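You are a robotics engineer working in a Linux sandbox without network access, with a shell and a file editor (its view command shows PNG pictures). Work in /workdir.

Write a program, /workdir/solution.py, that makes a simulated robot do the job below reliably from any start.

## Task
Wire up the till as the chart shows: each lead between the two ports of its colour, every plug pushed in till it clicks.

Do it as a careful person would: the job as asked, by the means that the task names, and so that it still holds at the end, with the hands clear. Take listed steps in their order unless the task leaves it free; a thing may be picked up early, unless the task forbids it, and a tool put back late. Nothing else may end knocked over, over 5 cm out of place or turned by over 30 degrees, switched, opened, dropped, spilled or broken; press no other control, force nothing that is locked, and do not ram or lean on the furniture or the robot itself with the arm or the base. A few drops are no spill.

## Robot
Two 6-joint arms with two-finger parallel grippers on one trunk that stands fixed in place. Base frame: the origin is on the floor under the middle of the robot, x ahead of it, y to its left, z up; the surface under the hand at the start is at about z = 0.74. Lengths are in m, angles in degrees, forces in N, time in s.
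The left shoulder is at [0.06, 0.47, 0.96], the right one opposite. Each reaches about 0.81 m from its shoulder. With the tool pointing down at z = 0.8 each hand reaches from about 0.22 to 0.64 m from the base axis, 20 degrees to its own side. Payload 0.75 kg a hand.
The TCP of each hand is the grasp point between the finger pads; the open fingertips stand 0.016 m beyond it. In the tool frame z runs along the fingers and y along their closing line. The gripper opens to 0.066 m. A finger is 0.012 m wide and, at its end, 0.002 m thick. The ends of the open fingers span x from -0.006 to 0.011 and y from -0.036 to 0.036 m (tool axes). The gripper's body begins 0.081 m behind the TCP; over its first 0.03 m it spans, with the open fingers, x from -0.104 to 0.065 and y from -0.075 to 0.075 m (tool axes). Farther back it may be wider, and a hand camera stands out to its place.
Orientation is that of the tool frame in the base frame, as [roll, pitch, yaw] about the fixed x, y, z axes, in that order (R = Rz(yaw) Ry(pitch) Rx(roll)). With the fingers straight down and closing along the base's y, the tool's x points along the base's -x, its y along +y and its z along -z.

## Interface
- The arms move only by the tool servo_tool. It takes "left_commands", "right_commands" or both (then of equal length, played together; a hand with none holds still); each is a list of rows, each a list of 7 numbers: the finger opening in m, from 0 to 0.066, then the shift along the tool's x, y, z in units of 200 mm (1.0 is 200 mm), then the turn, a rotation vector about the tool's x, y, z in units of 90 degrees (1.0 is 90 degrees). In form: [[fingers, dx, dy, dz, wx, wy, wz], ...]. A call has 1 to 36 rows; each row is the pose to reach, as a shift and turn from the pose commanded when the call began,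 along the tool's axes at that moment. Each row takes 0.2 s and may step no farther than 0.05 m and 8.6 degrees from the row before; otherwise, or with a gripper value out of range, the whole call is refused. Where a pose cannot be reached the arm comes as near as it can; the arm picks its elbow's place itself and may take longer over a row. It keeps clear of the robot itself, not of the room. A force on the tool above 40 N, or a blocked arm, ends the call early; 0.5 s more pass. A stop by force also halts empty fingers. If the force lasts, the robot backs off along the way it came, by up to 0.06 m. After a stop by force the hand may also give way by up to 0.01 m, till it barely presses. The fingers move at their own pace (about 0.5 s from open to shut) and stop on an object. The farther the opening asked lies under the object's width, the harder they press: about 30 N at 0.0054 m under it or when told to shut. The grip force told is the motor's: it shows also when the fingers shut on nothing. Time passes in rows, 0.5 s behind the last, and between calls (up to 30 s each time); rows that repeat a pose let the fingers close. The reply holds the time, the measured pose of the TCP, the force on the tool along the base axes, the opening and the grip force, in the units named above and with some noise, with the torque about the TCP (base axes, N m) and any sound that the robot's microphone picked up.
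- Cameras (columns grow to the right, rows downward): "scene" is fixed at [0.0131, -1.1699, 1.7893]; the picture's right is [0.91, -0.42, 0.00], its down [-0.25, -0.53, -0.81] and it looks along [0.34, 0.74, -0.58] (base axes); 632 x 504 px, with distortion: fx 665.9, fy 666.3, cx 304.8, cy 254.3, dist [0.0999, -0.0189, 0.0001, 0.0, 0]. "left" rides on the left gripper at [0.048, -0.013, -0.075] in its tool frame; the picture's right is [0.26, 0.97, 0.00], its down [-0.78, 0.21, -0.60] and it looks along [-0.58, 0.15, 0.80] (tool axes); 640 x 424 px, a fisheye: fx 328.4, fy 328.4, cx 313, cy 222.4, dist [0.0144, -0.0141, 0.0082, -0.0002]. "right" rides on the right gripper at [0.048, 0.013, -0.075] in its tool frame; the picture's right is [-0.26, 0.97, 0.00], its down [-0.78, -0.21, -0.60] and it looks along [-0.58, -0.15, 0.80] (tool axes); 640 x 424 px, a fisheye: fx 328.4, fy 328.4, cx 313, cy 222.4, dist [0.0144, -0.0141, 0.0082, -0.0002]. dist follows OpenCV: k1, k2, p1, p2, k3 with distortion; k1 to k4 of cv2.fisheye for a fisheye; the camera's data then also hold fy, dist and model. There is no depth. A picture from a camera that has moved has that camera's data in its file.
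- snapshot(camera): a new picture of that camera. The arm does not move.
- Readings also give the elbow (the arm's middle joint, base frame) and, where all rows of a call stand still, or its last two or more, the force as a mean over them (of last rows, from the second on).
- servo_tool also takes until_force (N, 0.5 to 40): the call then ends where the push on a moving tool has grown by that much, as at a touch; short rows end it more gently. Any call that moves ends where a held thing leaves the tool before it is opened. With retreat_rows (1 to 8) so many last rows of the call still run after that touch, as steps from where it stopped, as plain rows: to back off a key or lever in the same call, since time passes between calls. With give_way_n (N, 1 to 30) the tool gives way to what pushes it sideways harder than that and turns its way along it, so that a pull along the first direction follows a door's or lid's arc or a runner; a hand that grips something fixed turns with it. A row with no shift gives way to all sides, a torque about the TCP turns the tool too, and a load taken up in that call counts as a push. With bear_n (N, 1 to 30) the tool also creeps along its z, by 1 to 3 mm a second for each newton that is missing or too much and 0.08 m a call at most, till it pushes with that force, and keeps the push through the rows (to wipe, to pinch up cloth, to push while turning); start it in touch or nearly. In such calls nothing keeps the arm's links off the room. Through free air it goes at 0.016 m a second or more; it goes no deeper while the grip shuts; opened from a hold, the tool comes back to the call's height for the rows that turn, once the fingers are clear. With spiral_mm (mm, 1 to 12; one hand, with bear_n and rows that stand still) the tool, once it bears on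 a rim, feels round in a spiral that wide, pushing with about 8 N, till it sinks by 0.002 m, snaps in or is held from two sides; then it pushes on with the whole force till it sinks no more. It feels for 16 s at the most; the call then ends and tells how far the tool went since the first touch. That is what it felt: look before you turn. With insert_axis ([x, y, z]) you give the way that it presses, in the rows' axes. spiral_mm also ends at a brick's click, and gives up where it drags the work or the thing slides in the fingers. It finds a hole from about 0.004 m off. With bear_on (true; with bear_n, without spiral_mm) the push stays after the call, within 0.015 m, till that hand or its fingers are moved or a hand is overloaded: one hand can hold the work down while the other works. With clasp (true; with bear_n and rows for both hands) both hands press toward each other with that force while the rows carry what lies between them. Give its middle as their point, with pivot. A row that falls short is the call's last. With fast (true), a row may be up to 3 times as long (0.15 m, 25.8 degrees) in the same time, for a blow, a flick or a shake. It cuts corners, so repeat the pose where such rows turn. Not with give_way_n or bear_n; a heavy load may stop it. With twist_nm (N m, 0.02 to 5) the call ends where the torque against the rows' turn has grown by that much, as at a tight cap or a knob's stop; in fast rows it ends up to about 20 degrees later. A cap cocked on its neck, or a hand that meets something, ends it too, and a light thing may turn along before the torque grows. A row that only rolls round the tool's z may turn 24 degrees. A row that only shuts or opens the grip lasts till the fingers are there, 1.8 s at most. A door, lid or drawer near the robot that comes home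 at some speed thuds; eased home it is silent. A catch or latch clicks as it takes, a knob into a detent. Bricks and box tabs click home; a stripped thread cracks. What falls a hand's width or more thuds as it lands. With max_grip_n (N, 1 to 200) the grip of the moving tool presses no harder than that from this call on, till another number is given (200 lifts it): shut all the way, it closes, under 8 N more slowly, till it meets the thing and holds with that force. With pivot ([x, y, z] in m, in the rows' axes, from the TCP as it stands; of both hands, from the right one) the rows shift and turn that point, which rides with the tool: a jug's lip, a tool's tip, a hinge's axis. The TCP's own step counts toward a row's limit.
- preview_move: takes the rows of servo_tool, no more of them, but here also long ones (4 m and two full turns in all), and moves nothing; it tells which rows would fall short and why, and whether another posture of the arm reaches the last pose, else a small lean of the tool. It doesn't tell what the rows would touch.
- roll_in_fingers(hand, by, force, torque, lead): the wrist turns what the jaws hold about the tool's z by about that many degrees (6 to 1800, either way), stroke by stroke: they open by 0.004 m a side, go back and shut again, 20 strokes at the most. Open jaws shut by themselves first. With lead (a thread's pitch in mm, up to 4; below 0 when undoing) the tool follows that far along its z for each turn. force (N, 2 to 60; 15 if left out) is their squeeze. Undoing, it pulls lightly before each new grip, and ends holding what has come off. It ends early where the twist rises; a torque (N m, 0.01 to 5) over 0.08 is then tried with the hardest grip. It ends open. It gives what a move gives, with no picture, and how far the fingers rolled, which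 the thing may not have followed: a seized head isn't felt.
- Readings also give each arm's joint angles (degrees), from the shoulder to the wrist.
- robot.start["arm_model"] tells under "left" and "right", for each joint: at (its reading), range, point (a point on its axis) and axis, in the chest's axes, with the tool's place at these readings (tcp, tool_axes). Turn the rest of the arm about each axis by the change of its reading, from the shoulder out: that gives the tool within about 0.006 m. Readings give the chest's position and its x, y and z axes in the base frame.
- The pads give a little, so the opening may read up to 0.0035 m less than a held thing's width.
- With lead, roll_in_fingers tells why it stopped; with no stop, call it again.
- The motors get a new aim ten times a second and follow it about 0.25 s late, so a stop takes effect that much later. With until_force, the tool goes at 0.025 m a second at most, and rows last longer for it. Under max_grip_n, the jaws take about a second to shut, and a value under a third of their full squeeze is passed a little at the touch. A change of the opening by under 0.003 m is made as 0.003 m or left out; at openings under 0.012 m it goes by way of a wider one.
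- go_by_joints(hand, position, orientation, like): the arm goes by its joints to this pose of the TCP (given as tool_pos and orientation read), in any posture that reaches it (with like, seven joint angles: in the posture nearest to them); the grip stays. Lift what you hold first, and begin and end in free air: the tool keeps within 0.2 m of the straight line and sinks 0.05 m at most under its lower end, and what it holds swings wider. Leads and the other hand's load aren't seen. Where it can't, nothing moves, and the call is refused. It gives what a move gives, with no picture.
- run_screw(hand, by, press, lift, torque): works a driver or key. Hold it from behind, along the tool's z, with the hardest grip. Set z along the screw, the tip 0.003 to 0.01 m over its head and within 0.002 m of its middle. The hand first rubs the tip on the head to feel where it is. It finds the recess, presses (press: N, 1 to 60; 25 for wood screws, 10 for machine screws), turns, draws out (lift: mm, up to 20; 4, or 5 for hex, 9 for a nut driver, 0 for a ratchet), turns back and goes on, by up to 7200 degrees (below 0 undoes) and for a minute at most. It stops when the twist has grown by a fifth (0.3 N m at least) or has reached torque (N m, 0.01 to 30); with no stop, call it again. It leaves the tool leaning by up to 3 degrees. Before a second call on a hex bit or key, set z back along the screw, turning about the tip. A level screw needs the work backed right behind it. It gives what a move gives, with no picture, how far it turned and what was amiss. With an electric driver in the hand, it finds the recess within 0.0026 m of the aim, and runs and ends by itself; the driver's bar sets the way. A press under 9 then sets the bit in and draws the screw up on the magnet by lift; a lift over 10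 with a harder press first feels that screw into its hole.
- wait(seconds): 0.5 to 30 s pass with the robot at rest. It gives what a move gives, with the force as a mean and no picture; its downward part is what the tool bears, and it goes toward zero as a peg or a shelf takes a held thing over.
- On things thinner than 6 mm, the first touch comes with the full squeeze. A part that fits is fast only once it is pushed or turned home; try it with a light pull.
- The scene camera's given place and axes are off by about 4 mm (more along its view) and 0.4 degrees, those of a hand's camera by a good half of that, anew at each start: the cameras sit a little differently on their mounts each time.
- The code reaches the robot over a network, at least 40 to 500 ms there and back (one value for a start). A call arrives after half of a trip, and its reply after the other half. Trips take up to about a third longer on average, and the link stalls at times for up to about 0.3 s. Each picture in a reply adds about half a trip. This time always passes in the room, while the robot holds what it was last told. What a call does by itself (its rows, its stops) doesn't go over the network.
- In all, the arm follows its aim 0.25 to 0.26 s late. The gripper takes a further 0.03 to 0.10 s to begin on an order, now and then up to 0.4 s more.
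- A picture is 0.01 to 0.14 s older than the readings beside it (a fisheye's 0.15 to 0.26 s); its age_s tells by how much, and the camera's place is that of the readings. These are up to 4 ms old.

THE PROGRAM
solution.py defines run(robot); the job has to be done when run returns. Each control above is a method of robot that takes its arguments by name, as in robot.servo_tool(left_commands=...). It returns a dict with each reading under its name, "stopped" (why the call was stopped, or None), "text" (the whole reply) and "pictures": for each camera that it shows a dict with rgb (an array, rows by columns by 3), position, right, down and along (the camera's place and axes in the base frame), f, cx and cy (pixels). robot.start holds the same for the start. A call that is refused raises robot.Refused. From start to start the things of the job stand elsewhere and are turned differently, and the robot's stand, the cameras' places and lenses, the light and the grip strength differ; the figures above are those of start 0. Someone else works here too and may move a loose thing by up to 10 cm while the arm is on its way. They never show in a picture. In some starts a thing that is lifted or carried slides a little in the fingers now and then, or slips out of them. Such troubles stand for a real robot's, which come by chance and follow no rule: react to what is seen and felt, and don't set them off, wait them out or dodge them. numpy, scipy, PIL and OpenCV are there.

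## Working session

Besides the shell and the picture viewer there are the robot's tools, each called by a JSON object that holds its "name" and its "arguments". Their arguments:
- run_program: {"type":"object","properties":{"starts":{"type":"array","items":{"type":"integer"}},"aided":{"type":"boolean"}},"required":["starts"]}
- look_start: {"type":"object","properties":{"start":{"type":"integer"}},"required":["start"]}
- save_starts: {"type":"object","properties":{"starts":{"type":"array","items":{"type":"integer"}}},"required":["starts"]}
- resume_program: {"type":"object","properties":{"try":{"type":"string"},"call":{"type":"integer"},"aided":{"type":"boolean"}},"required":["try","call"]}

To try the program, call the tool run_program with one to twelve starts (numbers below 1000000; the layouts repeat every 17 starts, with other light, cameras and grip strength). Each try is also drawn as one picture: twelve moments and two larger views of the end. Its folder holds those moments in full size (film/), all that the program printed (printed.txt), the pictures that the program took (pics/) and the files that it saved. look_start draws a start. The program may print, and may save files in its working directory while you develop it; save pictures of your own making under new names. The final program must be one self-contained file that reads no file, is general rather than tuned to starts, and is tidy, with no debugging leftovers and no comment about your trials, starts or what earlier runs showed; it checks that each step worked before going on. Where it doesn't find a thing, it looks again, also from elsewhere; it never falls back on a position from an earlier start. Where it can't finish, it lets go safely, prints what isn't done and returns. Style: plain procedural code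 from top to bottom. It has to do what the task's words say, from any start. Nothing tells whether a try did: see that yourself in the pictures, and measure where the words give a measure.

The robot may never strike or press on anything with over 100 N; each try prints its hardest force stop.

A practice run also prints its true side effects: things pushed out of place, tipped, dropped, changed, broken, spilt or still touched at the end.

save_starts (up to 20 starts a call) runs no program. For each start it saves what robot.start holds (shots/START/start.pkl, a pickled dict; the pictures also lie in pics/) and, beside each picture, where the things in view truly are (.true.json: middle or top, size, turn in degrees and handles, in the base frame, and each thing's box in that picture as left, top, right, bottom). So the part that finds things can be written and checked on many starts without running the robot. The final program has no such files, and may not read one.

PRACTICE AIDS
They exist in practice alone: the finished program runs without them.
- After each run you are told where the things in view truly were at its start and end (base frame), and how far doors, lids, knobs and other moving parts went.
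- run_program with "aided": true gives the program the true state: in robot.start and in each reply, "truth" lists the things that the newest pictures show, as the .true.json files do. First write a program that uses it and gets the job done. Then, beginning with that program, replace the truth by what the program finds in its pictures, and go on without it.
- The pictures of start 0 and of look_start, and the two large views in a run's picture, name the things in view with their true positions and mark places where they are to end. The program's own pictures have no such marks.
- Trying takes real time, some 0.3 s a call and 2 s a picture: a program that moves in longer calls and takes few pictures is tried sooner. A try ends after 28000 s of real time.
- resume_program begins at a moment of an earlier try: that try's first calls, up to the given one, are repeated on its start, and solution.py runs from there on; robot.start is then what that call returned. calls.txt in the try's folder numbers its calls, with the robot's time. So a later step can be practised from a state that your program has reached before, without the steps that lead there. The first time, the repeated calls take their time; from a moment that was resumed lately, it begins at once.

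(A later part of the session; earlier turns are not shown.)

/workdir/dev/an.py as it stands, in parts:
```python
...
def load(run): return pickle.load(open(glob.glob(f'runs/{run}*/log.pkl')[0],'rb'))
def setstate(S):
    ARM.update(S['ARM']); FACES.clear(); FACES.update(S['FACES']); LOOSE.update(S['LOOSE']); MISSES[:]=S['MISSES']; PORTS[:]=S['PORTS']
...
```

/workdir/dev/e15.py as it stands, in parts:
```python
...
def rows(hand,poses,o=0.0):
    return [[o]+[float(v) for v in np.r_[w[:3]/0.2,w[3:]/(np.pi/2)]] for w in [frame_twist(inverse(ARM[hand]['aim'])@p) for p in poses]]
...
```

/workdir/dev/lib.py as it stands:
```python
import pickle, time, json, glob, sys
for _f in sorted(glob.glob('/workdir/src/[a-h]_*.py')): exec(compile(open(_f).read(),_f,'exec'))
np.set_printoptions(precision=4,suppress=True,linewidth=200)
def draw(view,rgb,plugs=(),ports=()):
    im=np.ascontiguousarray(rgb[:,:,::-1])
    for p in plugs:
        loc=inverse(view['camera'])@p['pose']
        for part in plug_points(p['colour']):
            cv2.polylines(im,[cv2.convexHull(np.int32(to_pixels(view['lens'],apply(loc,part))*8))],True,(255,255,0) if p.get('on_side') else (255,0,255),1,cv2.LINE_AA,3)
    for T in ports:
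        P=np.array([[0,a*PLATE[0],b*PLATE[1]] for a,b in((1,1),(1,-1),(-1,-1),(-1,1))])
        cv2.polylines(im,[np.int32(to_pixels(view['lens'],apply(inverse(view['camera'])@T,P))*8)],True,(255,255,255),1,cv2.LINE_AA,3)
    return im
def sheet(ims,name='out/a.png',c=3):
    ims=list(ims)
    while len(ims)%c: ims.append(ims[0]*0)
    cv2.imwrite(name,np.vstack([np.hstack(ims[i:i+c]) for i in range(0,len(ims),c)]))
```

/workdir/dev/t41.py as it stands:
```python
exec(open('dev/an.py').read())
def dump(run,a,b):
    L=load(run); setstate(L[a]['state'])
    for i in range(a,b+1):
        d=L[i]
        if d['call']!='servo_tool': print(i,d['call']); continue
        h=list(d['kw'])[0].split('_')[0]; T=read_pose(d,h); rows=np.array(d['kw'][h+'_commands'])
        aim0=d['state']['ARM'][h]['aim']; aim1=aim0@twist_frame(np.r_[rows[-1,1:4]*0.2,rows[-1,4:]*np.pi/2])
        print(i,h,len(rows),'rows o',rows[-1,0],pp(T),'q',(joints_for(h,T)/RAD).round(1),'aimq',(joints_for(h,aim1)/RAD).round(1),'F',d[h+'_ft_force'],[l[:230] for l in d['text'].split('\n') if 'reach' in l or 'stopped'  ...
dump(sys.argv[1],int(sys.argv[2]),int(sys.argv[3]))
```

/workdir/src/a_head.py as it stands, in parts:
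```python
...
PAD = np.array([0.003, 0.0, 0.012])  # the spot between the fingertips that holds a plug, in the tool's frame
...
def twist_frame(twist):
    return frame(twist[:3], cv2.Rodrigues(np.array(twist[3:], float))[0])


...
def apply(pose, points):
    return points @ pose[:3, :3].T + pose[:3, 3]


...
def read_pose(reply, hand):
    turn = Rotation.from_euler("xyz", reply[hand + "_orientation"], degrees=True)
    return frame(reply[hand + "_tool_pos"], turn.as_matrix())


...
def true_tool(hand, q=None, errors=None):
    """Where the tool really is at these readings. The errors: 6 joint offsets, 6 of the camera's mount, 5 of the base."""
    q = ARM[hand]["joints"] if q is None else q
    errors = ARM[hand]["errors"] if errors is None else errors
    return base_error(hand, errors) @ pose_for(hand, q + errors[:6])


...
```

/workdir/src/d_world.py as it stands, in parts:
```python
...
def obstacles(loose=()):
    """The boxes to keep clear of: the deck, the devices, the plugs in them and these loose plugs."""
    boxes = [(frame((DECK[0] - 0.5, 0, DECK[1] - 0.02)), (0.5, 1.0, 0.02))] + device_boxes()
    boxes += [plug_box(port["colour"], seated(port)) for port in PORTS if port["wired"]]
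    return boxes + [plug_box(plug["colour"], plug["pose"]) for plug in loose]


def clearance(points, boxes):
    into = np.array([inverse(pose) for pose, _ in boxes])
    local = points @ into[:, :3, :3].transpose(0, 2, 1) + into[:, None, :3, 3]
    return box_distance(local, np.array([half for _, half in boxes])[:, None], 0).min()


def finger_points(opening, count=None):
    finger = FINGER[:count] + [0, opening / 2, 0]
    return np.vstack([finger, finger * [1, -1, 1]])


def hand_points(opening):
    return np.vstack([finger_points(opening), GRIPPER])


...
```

View /workdir/out/a.png

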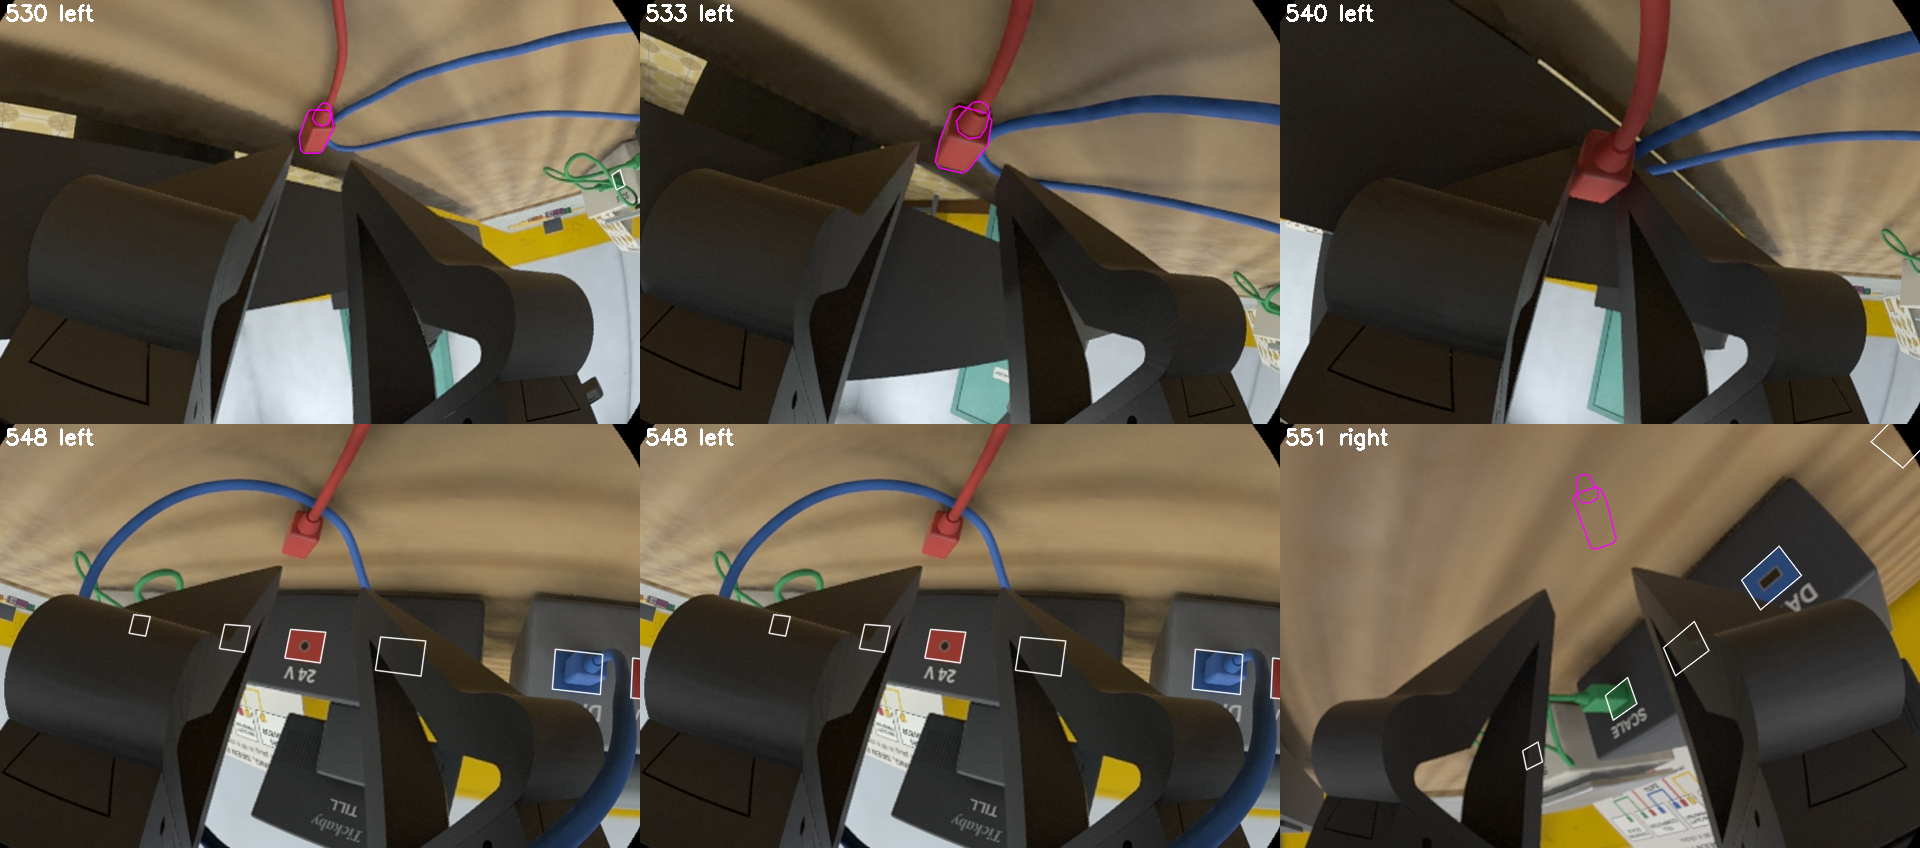

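```bash
cd /workdir; awk '/^\[3[0-9][0-9]\]/{f=1} /^\[52[0-9]\]/{exit} f{print}' runs/044_start14/printed.txt | cut -c1-170 | tail -62
```

```text
   [338] !! stopped=None heard=None ["left hand out of reach, approached as far as the arm can: row 4 (row 4: the arm would meet the robot's body; short by 0.004 m and 0.
Trying again: the left arm was held up.
[340] t=906.3 pick red [188.8  62.2 746.8] [  0.6  -0.7 -83.5] right t-10 l-30 a-4 s8 -> None 6.3
[343]    sight -> red [190.2  64.3 748.5] [ -0.9  -1.3 -83. ] rim 0.070 [([0.179, 0.066, 0.746], -173.0, 90)]
[345]    sight -> red [189.5  64.3 747.6] [  0.9   0.1 -83.6] rim 0.070 [([0.179, 0.066, 0.746], -173.0, 90)]
   [346] !! stopped=None heard=None ["right hand out of reach, approached as far as the arm can: row 4 (row 4: the arm would meet the robot's body; short by 0.006 m and 0
Trying again: the right arm was held up.
[348] t=929.7 pick red [188.8  62.2 746.8] [  0.6  -0.7 -83.5] left t20 l-38 a-4 s8 -> None 6.6
[351]    sight -> red [190.   64.8 747.1] [  0.1   0.3 -84.3] rim 0.078 [([0.179, 0.066, 0.746], -173.0, 90)]
[353]    sight -> red [189.5  63.9 746.7] [  0.4  -0.3 -83.7] rim 0.072 [([0.179, 0.066, 0.746], -173.0, 90)]
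   [357] !! stopped=stopped in row 1 (left hand): the force on the tool passed its limit at 40 N (the readings are from after the stop); the commanded pose is now the mea
Trying again: the left arm was held up.
[360] t=958.8 pick red [189.5  63.9 746.7] [  0.4  -0.3 -83.7] right t20 l30 REV a-9 s8 -> None 6.8
[363]    sight -> red [186.3  61.1 747.7] [ -0.5  -0.3 -83.1] rim 0.072 [([0.175, 0.064, 0.746], -172.0, 90), ([0.422, 0.084, 0.784], -89.0, 92)]
[365]    sight -> red [186.6  61.4 747.5] [ -0.7  -1.2 -82.5] rim 0.072 [([0.175, 0.064, 0.746], -172.0, 90)]
Trying again: the fingers did not shut on the red plug alone.
[372] t=987.6 search green
[374] t=994.4 pick green [ 341.4 -455.4  743.7] [  0.6   1.1 -26.2] right t10 l0 a-4 s14 -> till 0.6
[376]    sight -> green [ 340.1 -452.   746.2] [  1.5  -1.5 -24.7] rim 0.078 [([0.416, -0.349, 0.784], -104.0, 92), ([0.332, -0.449, 0.746], 65.0, 90)]
[379]    sight -> green [ 339.3 -451.8  747.1] [  0.1   0.1 -25.2] rim 0.052 [([0.416, -0.349, 0.784], -104.0, 92), ([0.332, -0.449, 0.746], 65.0, 90)]
[384]    check_load -> True [ 8.4 -0.6 13.5] tilt 34.7 side False firm True w 0.02
[384]    pick -> [ 8.4 -0.6 13.5] tilt 34.7 side False firm True w 0.02
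[384] t=1015.5 plug_in right till green room 19
[387]    check_load -> True [ 8.7 -0.5 12.8] tilt 35.3 side False firm True w 0.02
[387]    check_port -> True [ 454.4 -217.   785.9] [ 0.   0.  -0.7] tip [-39.3   1.3   5. ]
[389]    check_load -> True [ 8.8 -0.4 12.4] tilt 35.6 side False firm True w 0.02
[389]    check_port -> True [ 454.7 -217.1  786. ] [ 0.   0.  -0.6] tip [-27.6   0.2   1.8]
[399]    TOUCH till green right -0.1,0.9,-0.6(2.0) => False
   [403] !! stopped=None heard=snap []
[403]    PRESS till green right 2.7(3.0) 4.7(5.0) 6.1(5.0) 8.7(5.0) [ 8.7 -0.4 -0.6] [ 3. -3. -1.] 11 => True
          TRUE depth 8.7 y -1.0 z 0.784 plug yaw 180.0 tilt 92 dev [0.547, -0.145] -1.0
[409]    plug_in -> True
[409] t=1079.4 tug red
[416] t=1110.1 lay_down [-19.4   0.   13.9] tilt -0.3 side False firm False w 0.0
[423]    lay_down -> ['red [185.1  60.2 748.6] [  2.1  -0.6 -84.3]']
[423]    tug -> ['red [185.1  60.2 748.6] [  2.1  -0.6 -84.3]']
Trying again: the red lead had to be moved first.
[423] t=1121.9 tug red
[430] t=1152.8 lay_down [22.1 -0.  -0.1] tilt -144.7 side False firm False w 0.0023
Trying again: there is no place to lay the red plug.
[430] t=1152.8 search red
[444] t=1204.4 tug red
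[451] t=1231.1 lay_down [-18.7  -0.    7.8] tilt -10.0 side False firm False w 0.0
[458]    lay_down -> ['red [178.5  51.4 747.2] [ -0.6  -0.2 -97.5]']
[458]    tug -> ['red [178.5  51.4 747.2] [ -0.6  -0.2 -97.5]']
Trying again: the red lead had to be moved first.
[458] t=1243.2 tug red
[466] t=1270.1 lay_down [25.  -0.   6.8] tilt -159.5 side False firm False w 0.0
Trying again: there is no place to lay the red plug.
[466] t=1270.1 search red
[478] t=1314.1 tug red
[485] t=1335.6 lay_down [-19.1   0.   13.5] tilt -0.1 side False firm False w 0.0
[492]    lay_down -> []
[492]    tug -> []
Trying again: the red lead had to be moved first.
[492] t=1347.5 search red
[504] t=1386.1 tug red
[511] t=1408.1 lay_down [-18.7  -0.    9. ] tilt -9.9 side False firm False w 0.0017
[518]    lay_down -> []
[518]    tug -> []
Trying again: the red lead had to be moved first.
[518] t=1419.7 search red
```

```bash
cd /workdir; python dev/t41.py 044_start14 410 417 | cut -c1-200;  python dev/t41.py 044_start14 445 452 | cut -c1-200; cat > /tmp/a.py <<'E'
exec(open('dev/an.py').read())
L=load('044_start14'); ims=[]
for i in (409,423,444,478):
    j=max(k for k in range(i+2) if 'cords' in L[k]); C=L[j]['cords']
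    pal=np.array([[255,255,255],[0,200,230],[0,0,230],[230,80,0],[0,170,0]],np.uint8)
    im=cv2.resize(pal[C][:220,100:500][::-1,::-1],None,fx=2.2,fy=2.2,interpolation=cv2.INTER_NEAREST)
    k=next(k for k in range(i+1,i+12) if L[k]['call']=='servo_tool' and list(L[k]['kw'].values())[0][0][0]==0)
    h=list(L[k]['kw'])[0].split('_')[0]; setstate(L[k+1]['state']); p=apply(true_tool(h),PAD)
    cv2.circle(im,(int((0.4-p[1])/0.002*2.2),int((0.54-p[0])/0.002*2.2)),9,(0,0,0),2); print(i,k,h,p)
    ims.append(im)
sheet(ims,c=2)
E
python /tmp/a.py
```

```text
410 right 20 rows o 0.030699999999999998 [ 273.9 -452.1 1000.4] [176.   -1.5 177.3] q [  1.  -25.6 126.5   4.1  80.4   3. ] aimq [  1.3 -26.2 126.6   3.6  80.8   3.6] F [8.3, 0.6, -0.1] []
411 left 26 rows o 0.0232 [260.8 201.2 824. ] [166.9   2.  -94.3] q [ 48.6  18.9 114.4   9.1  57.8 129. ] aimq [ 49.   18.9 113.9   9.9  57.6 128.6] F [-5.5, 7.4, 3.0] []
412 left 14 rows o 0.0232 [250.  198.6 764.1] [167.2   1.2 -93.9] q [ 50.   26.6 117.4  11.6  46.4 127.4] aimq [ 50.1  27.1 118.   11.6  46.1 127.1] F [3.1, -2.5, 5.1] []
413 left 3 rows o 0.0232 [250.2 198.5 762.4] [167.5   1.  -94. ] q [ 50.   26.7 117.6  11.6  45.7 127.3] aimq [ 50.2  27.7 118.1  11.8  45.4 127. ] F [4.5, 0.0, 13.9] []
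414 left 3 rows o 0.0232 [250.2 198.7 762. ] [167.5   1.  -94.1] q [ 50.   26.8 117.7  11.6  45.6 127.2] aimq [ 50.3  28.2 118.2  11.9  45.3 126.9] F [2.0, 2.3, 18.4] []
415 left 5 rows o 0.0 [251.7 199.1 760.8] [167.7   1.  -94. ] q [ 49.8  26.9 117.6  11.4  45.3 127.2] aimq [ 50.3  28.2 118.2  11.9  45.3 126.9] F [4.6, 1.3, 12.7] []
416 left 6 rows o 0.0 [249.8 198.  838.6] [167.6   0.9 -94.8] q [ 50.2  15.7 115.9   9.6  58.2 129.7] aimq [ 50.   14.2 115.3   9.7  58.6 129.9] F [-1.4, 1.7, -7.2] []
417 left 8 rows o 0.0 [278.   97.3 805.5] [ 176.8    0.  -116.2] q [ 58.9  30.5  97.1   2.1  55.1 121.4] aimq [ 59.3  31.1  96.7   2.   54.9 121.4] F [-5.7, 10.9, 1.9] []
445 left 22 rows o 0.0172 [227.6 220.  829.8] [ 156.4  -10.  -114.7] q [ 45.1  18.4 117.6  18.6  64.7  97.2] aimq [ 44.9  17.5 118.1  18.2  64.3  97. ] F [8.0, -8.7, -3.1] []
446 left 15 rows o 0.0172 [204.1 223.2 766.4] [ 156.5   -9.3 -114.9] q [ 47.9  26.1 122.5  21.7  52.3  94.6] aimq [ 47.8  26.5 123.1  21.8  52.   94.4] F [3.0, -1.2, 4.3] []
447 left 3 rows o 0.0172 [203.7 223.8 763.1] [ 156.7   -9.4 -114.9] q [ 47.9  26.5 122.8  22.   51.5  94.1] aimq [ 48.   27.1 123.3  22.1  51.3  94.1] F [5.3, -3.5, 10.2] []
448 left 3 rows o 0.0172 [203.8 223.7 763.1] [ 156.6   -9.5 -114.5] q [ 47.7  26.5 122.8  22.2  51.5  94.2] aimq [ 48.   27.2 123.4  22.2  51.4  94.3] F [3.9, -1.3, 10.2] []
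449 left 3 rows o 0.0172 [203.9 223.8 763.1] [ 156.6   -9.6 -114.3] q [ 47.6  26.5 122.9  22.4  51.4  94.1] aimq [ 48.1  27.4 123.5  22.   51.4  94.3] F [9.5, -5.9, 13.6] []
450 left 5 rows o 0.0 [200.8 225.6 760.9] [ 156.2   -9.3 -114.8] q [ 48.   26.8 123.2  22.2  51.3  94. ] aimq [ 48.1  27.4 123.5  22.   51.4  94.3] F [2.3, -1.6, 3.8] []
451 left 7 rows o 0.0 [200.2 225.3 839.2] [ 156.2   -9.6 -115. ] q [ 48.   14.1 122.2  19.4  64.1  99.3] aimq [ 48.2  12.8 121.6  19.1  64.6  99.5] F [-1.9, 1.4, -7.7] []
452 left 9 rows o 0.0 [276.3  97.1 803.2] [ 176.1  -10.1 -116. ] q [ 54.9  28.8 101.7  14.3  48.9 109.2] aimq [ 55.2  29.3 101.5  14.1  48.3 109.4] F [-6.5, 9.1, 3.6] []
409 415 left [0.2565 0.1858 0.747 ]
423 429 left [0.2565 0.1876 0.7467]
444 450 left [0.2023 0.2159 0.7457]
478 484 left [0.1949 0.1402 0.7468]
```

View /workdir/out/a.png

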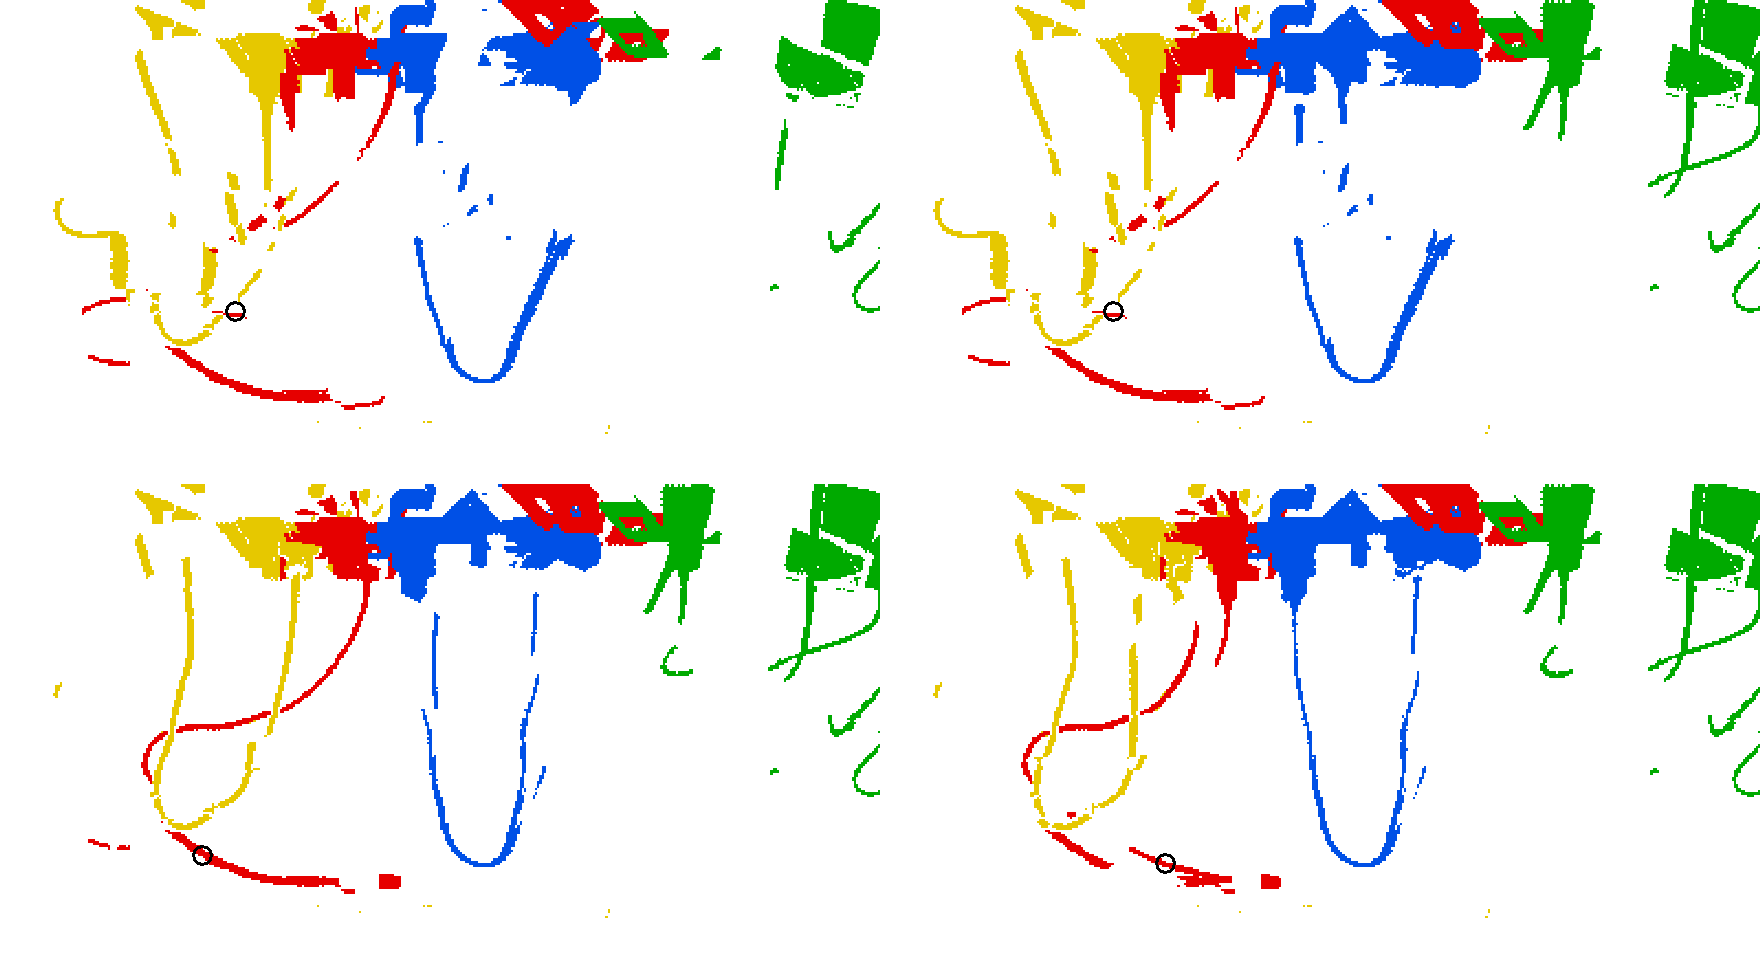

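```bash
cd /workdir; cat dev/lib.py | head -20; cat > /tmp/a.py <<'E'
exec(open('dev/an.py').read())
deck=obstacles()[:1]
for run in sys.argv[1:]:
    L=load(run); seen=0; oks=[]
    for i,d in enumerate(L[:-1]):
        if d['call']!='servo_tool': continue
        setstate(d['state']); h=list(d['kw'])[0].split('_')[0]; rows=np.array(d['kw'][h+'_commands']); aim0=d['state']['ARM'][h]['aim']
        aims=[aim0@twist_frame(np.r_[r[1:4]*0.2,r[4:]*np.pi/2]) for r in rows]; o=max(rows[0,0],d[h+'_gripper_width'])
        c=[clearance(apply(a,hand_points(o)),deck) for a in aims]; cf=[clearance(apply(a,finger_points(o)),deck) for a in aims]
        if "robot's body" in d['text']:
            seen+=1
            if seen<5: print(run,i,'REFUSED',[l for l in d['text'].split('\n') if 'reach' in l][0][55:140],(np.array(c)*1000).round(1),'fingers',(np.array(cf)*1000).round(1),'end',round(1000*clearance(apply(read_pose(d,h),hand_points(o)),deck),1))
        elif min(c)<0.013: oks.append((i,round(min(c)*1000,1),round(min(cf)*1000,1)))
    print(run,'ok',oks[:30]); del L
E
python /tmp/a.py 044_start14 044_start2 044_start10 044_start4
```

```text
import pickle, time, json, glob, sys
for _f in sorted(glob.glob('/workdir/src/[a-h]_*.py')): exec(compile(open(_f).read(),_f,'exec'))
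np.set_printoptions(precision=4,suppress=True,linewidth=200)
def draw(view,rgb,plugs=(),ports=()):
    im=np.ascontiguousarray(rgb[:,:,::-1])
    for p in plugs:
        loc=inverse(view['camera'])@p['pose']
        for part in plug_points(p['colour']):
            cv2.polylines(im,[cv2.convexHull(np.int32(to_pixels(view['lens'],apply(loc,part))*8))],True,(255,255,0) if p.get('on_side') else (255,0,255),1,cv2.LINE_AA,3)
    for T in ports:
        P=np.array([[0,a*PLATE[0],b*PLATE[1]] for a,b in((1,1),(1,-1),(-1,-1),(-1,1))])
        cv2.polylines(im,[np.int32(to_pixels(view['lens'],apply(inverse(view['camera'])@T,P))*8)],True,(255,255,255),1,cv2.LINE_AA,3)
    return im
def sheet(ims,name='out/a.png',c=3):
    ims=list(ims)
    while len(ims)%c: ims.append(ims[0]*0)
    cv2.imwrite(name,np.vstack([np.hstack(ims[i:i+c]) for i in range(0,len(ims),c)]))
044_start14 338 REFUSED n: row 4 (row 4: the arm would meet the robot's body; short by 0.004 m and 0.0 degree [12.6 10.5  9.6  8.2  6.2  6.2  6.2] fingers [12.6 10.5  9.6  8.2  6.2  6.2  6.2] end 10.1
044_start14 346 REFUSED an: row 4 (row 4: the arm would meet the robot's body; short by 0.006 m and 0.0 degre [11.6 10.3  9.2  8.   8.   8. ] fingers [11.6 10.3  9.2  8.   8.   8. ] end 11.5
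044_start14 ok [(166, np.float64(10.0), np.float64(31.0)), (167, np.float64(7.1), np.float64(29.7)), (168, np.float64(7.1), np.float64(37.2)), (293, np.float64(13.0), np.float64(37.6)), (294, np.float64(11.7), np.float64(36.1)), (295, np.float64(11.7), np.float64(43.5)), (339, np.float64(9.2), np.float64(9.2)), (347, np.float64(10.5), np.float64(10.5)), (354, np.float64(10.9), np.float64(10.9)), (355, np.float64(8.9), np.float64(8.9)), (356, np.float64(7.8), np.float64(7.8)), (359, np.float64(12.8), np.float64(12.8)), (367, np.float64(12.5), np.float64(12.5)), (427, np.float64(12.5), np.float64(43.8)), (428, np.float64(11.3), np.float64(43.0)), (429, np.float64(11.3), np.float64(53.4)), (446, np.float64(5.7), np.float64(5.7)), (447, np.float64(4.2), np.float64(4.2)), (448, np.float64(3.5), np.float64(3.5)), (449, np.float64(2.5), np.float64(2.5)), (450, np.float64(6.5), np.float64(9.3)), (451, np.float64(11.5), np.float64(11.5)), (461, np.float64(5.3), np.float64(5.3)), (462, np.float64(3.7), np.float64(3.7)), (463, np.float64(5.9), np.float64(5.9)), (464, np.float64(3.1), np.float64(3.1)), (465, np.float64(9.7), np.float64(10.8)), (466, np.float64(12.5), np.float64(12.5)), (467, np.float64(3.6), np.float64(3.6)), (480, np.float64(5.8), np.float64(5.8))]
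044_start2 259 REFUSED an: row 2 (row 2: the arm would meet the robot's body; short by 0.01 m and 0.0 degree [  5.3  -6.3 -19.4 -16.8 -16.8 -16.8] fingers [49.6 36.8 26.3 14.7 14.7 14.7] end 5.1
044_start2 261 REFUSED an: row 1 (row 1: the arm would meet the robot's body; short by 0.014 m and 0.0 degre [-10.4 -18.1 -17.9 -17.9 -17.9] fingers [35.2 24.4 13.7 13.7 13.7] end 4.2
044_start2 263 REFUSED an: row 1 (row 1: the arm would meet the robot's body; short by 0.015 m and 0.0 degre [-11.5 -17.9 -18.1 -18.1 -18.1] fingers [34.2 23.4 12.7 12.7 12.7] end 4.2
044_start2 265 REFUSED an: row 1 (row 1: the arm would meet the robot's body; short by 0.016 m and 0.0 degre [-11.7 -17.6 -18.4 -18.4 -18.4] fingers [34.  23.2 12.5 12.5 12.5] end 4.2
044_start2 ok [(254, np.float64(10.2), np.float64(51.3)), (256, np.float64(11.7), np.float64(69.4)), (257, np.float64(12.8), np.float64(70.2)), (258, np.float64(12.8), np.float64(68.1)), (260, np.float64(0.5), np.float64(46.5)), (262, np.float64(-0.6), np.float64(45.4)), (264, np.float64(-0.8), np.float64(45.1)), (266, np.float64(-0.9), np.float64(45.0)), (268, np.float64(-1.0), np.float64(44.9)), (270, np.float64(-1.1), np.float64(44.8)), (272, np.float64(-1.0), np.float64(44.8)), (274, np.float64(-1.1), np.float64(44.7)), (276, np.float64(-1.1), np.float64(44.7)), (278, np.float64(-1.4), np.float64(44.3)), (280, np.float64(-1.4), np.float64(44.3)), (282, np.float64(-1.4), np.float64(44.3)), (284, np.float64(-1.5), np.float64(44.3)), (286, np.float64(-1.5), np.float64(44.2)), (288, np.float64(-1.6), np.float64(44.1)), (290, np.float64(-1.6), np.float64(44.1)), (292, np.float64(-1.6), np.float64(44.1)), (294, np.float64(-1.4), np.float64(44.3)), (296, np.float64(-1.7), np.float64(44.0)), (298, np.float64(-1.7), np.float64(44.0)), (300, np.float64(-1.8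), np.float64(44.0)), (302, np.float64(-1.8), np.float64(44.0)), (304, np.float64(-1.8), np.float64(44.0)), (306, np.float64(-1.8), np.float64(44.0)), (308, np.float64(-1.8), np.float64(44.0)), (310, np.float64(-1.8), np.float64(44.0))]
044_start10 133 REFUSED n: row 2 (row 2: the arm would meet the robot's body; short by 0.013 m and 0.0 degree [-3.9 -0.6  2.  16.1 16.1 16.1] fingers [38.7 31.1 26.9 27.2 27.2 27.2] end -6.8
044_start10 435 REFUSED n: row 10 (row 10: the arm would meet the robot's body; short by 0.003 m and 1.0 degr [66.8 56.2 46.1 36.7 28.3 21.7 16.9  6.9 -0.7 -4.  -4.  -4. ] fingers [85.9 79.  73.  67.4 61.4 56.3 52.  48.6 45.9 42.9 42.9 42.9] end -0.3
044_start10 ok [(128, np.float64(9.2), np.float64(48.6)), (129, np.float64(4.5), np.float64(48.1)), (130, np.float64(6.7), np.float64(50.5)), (131, np.float64(6.4), np.float64(50.1)), (132, np.float64(6.4), np.float64(48.9)), (134, np.float64(-4.8), np.float64(36.4)), (135, np.float64(-3.8), np.float64(24.7)), (436, np.float64(-2.8), np.float64(44.1)), (438, np.float64(9.0), np.float64(56.4))]
044_start4 ok []
```

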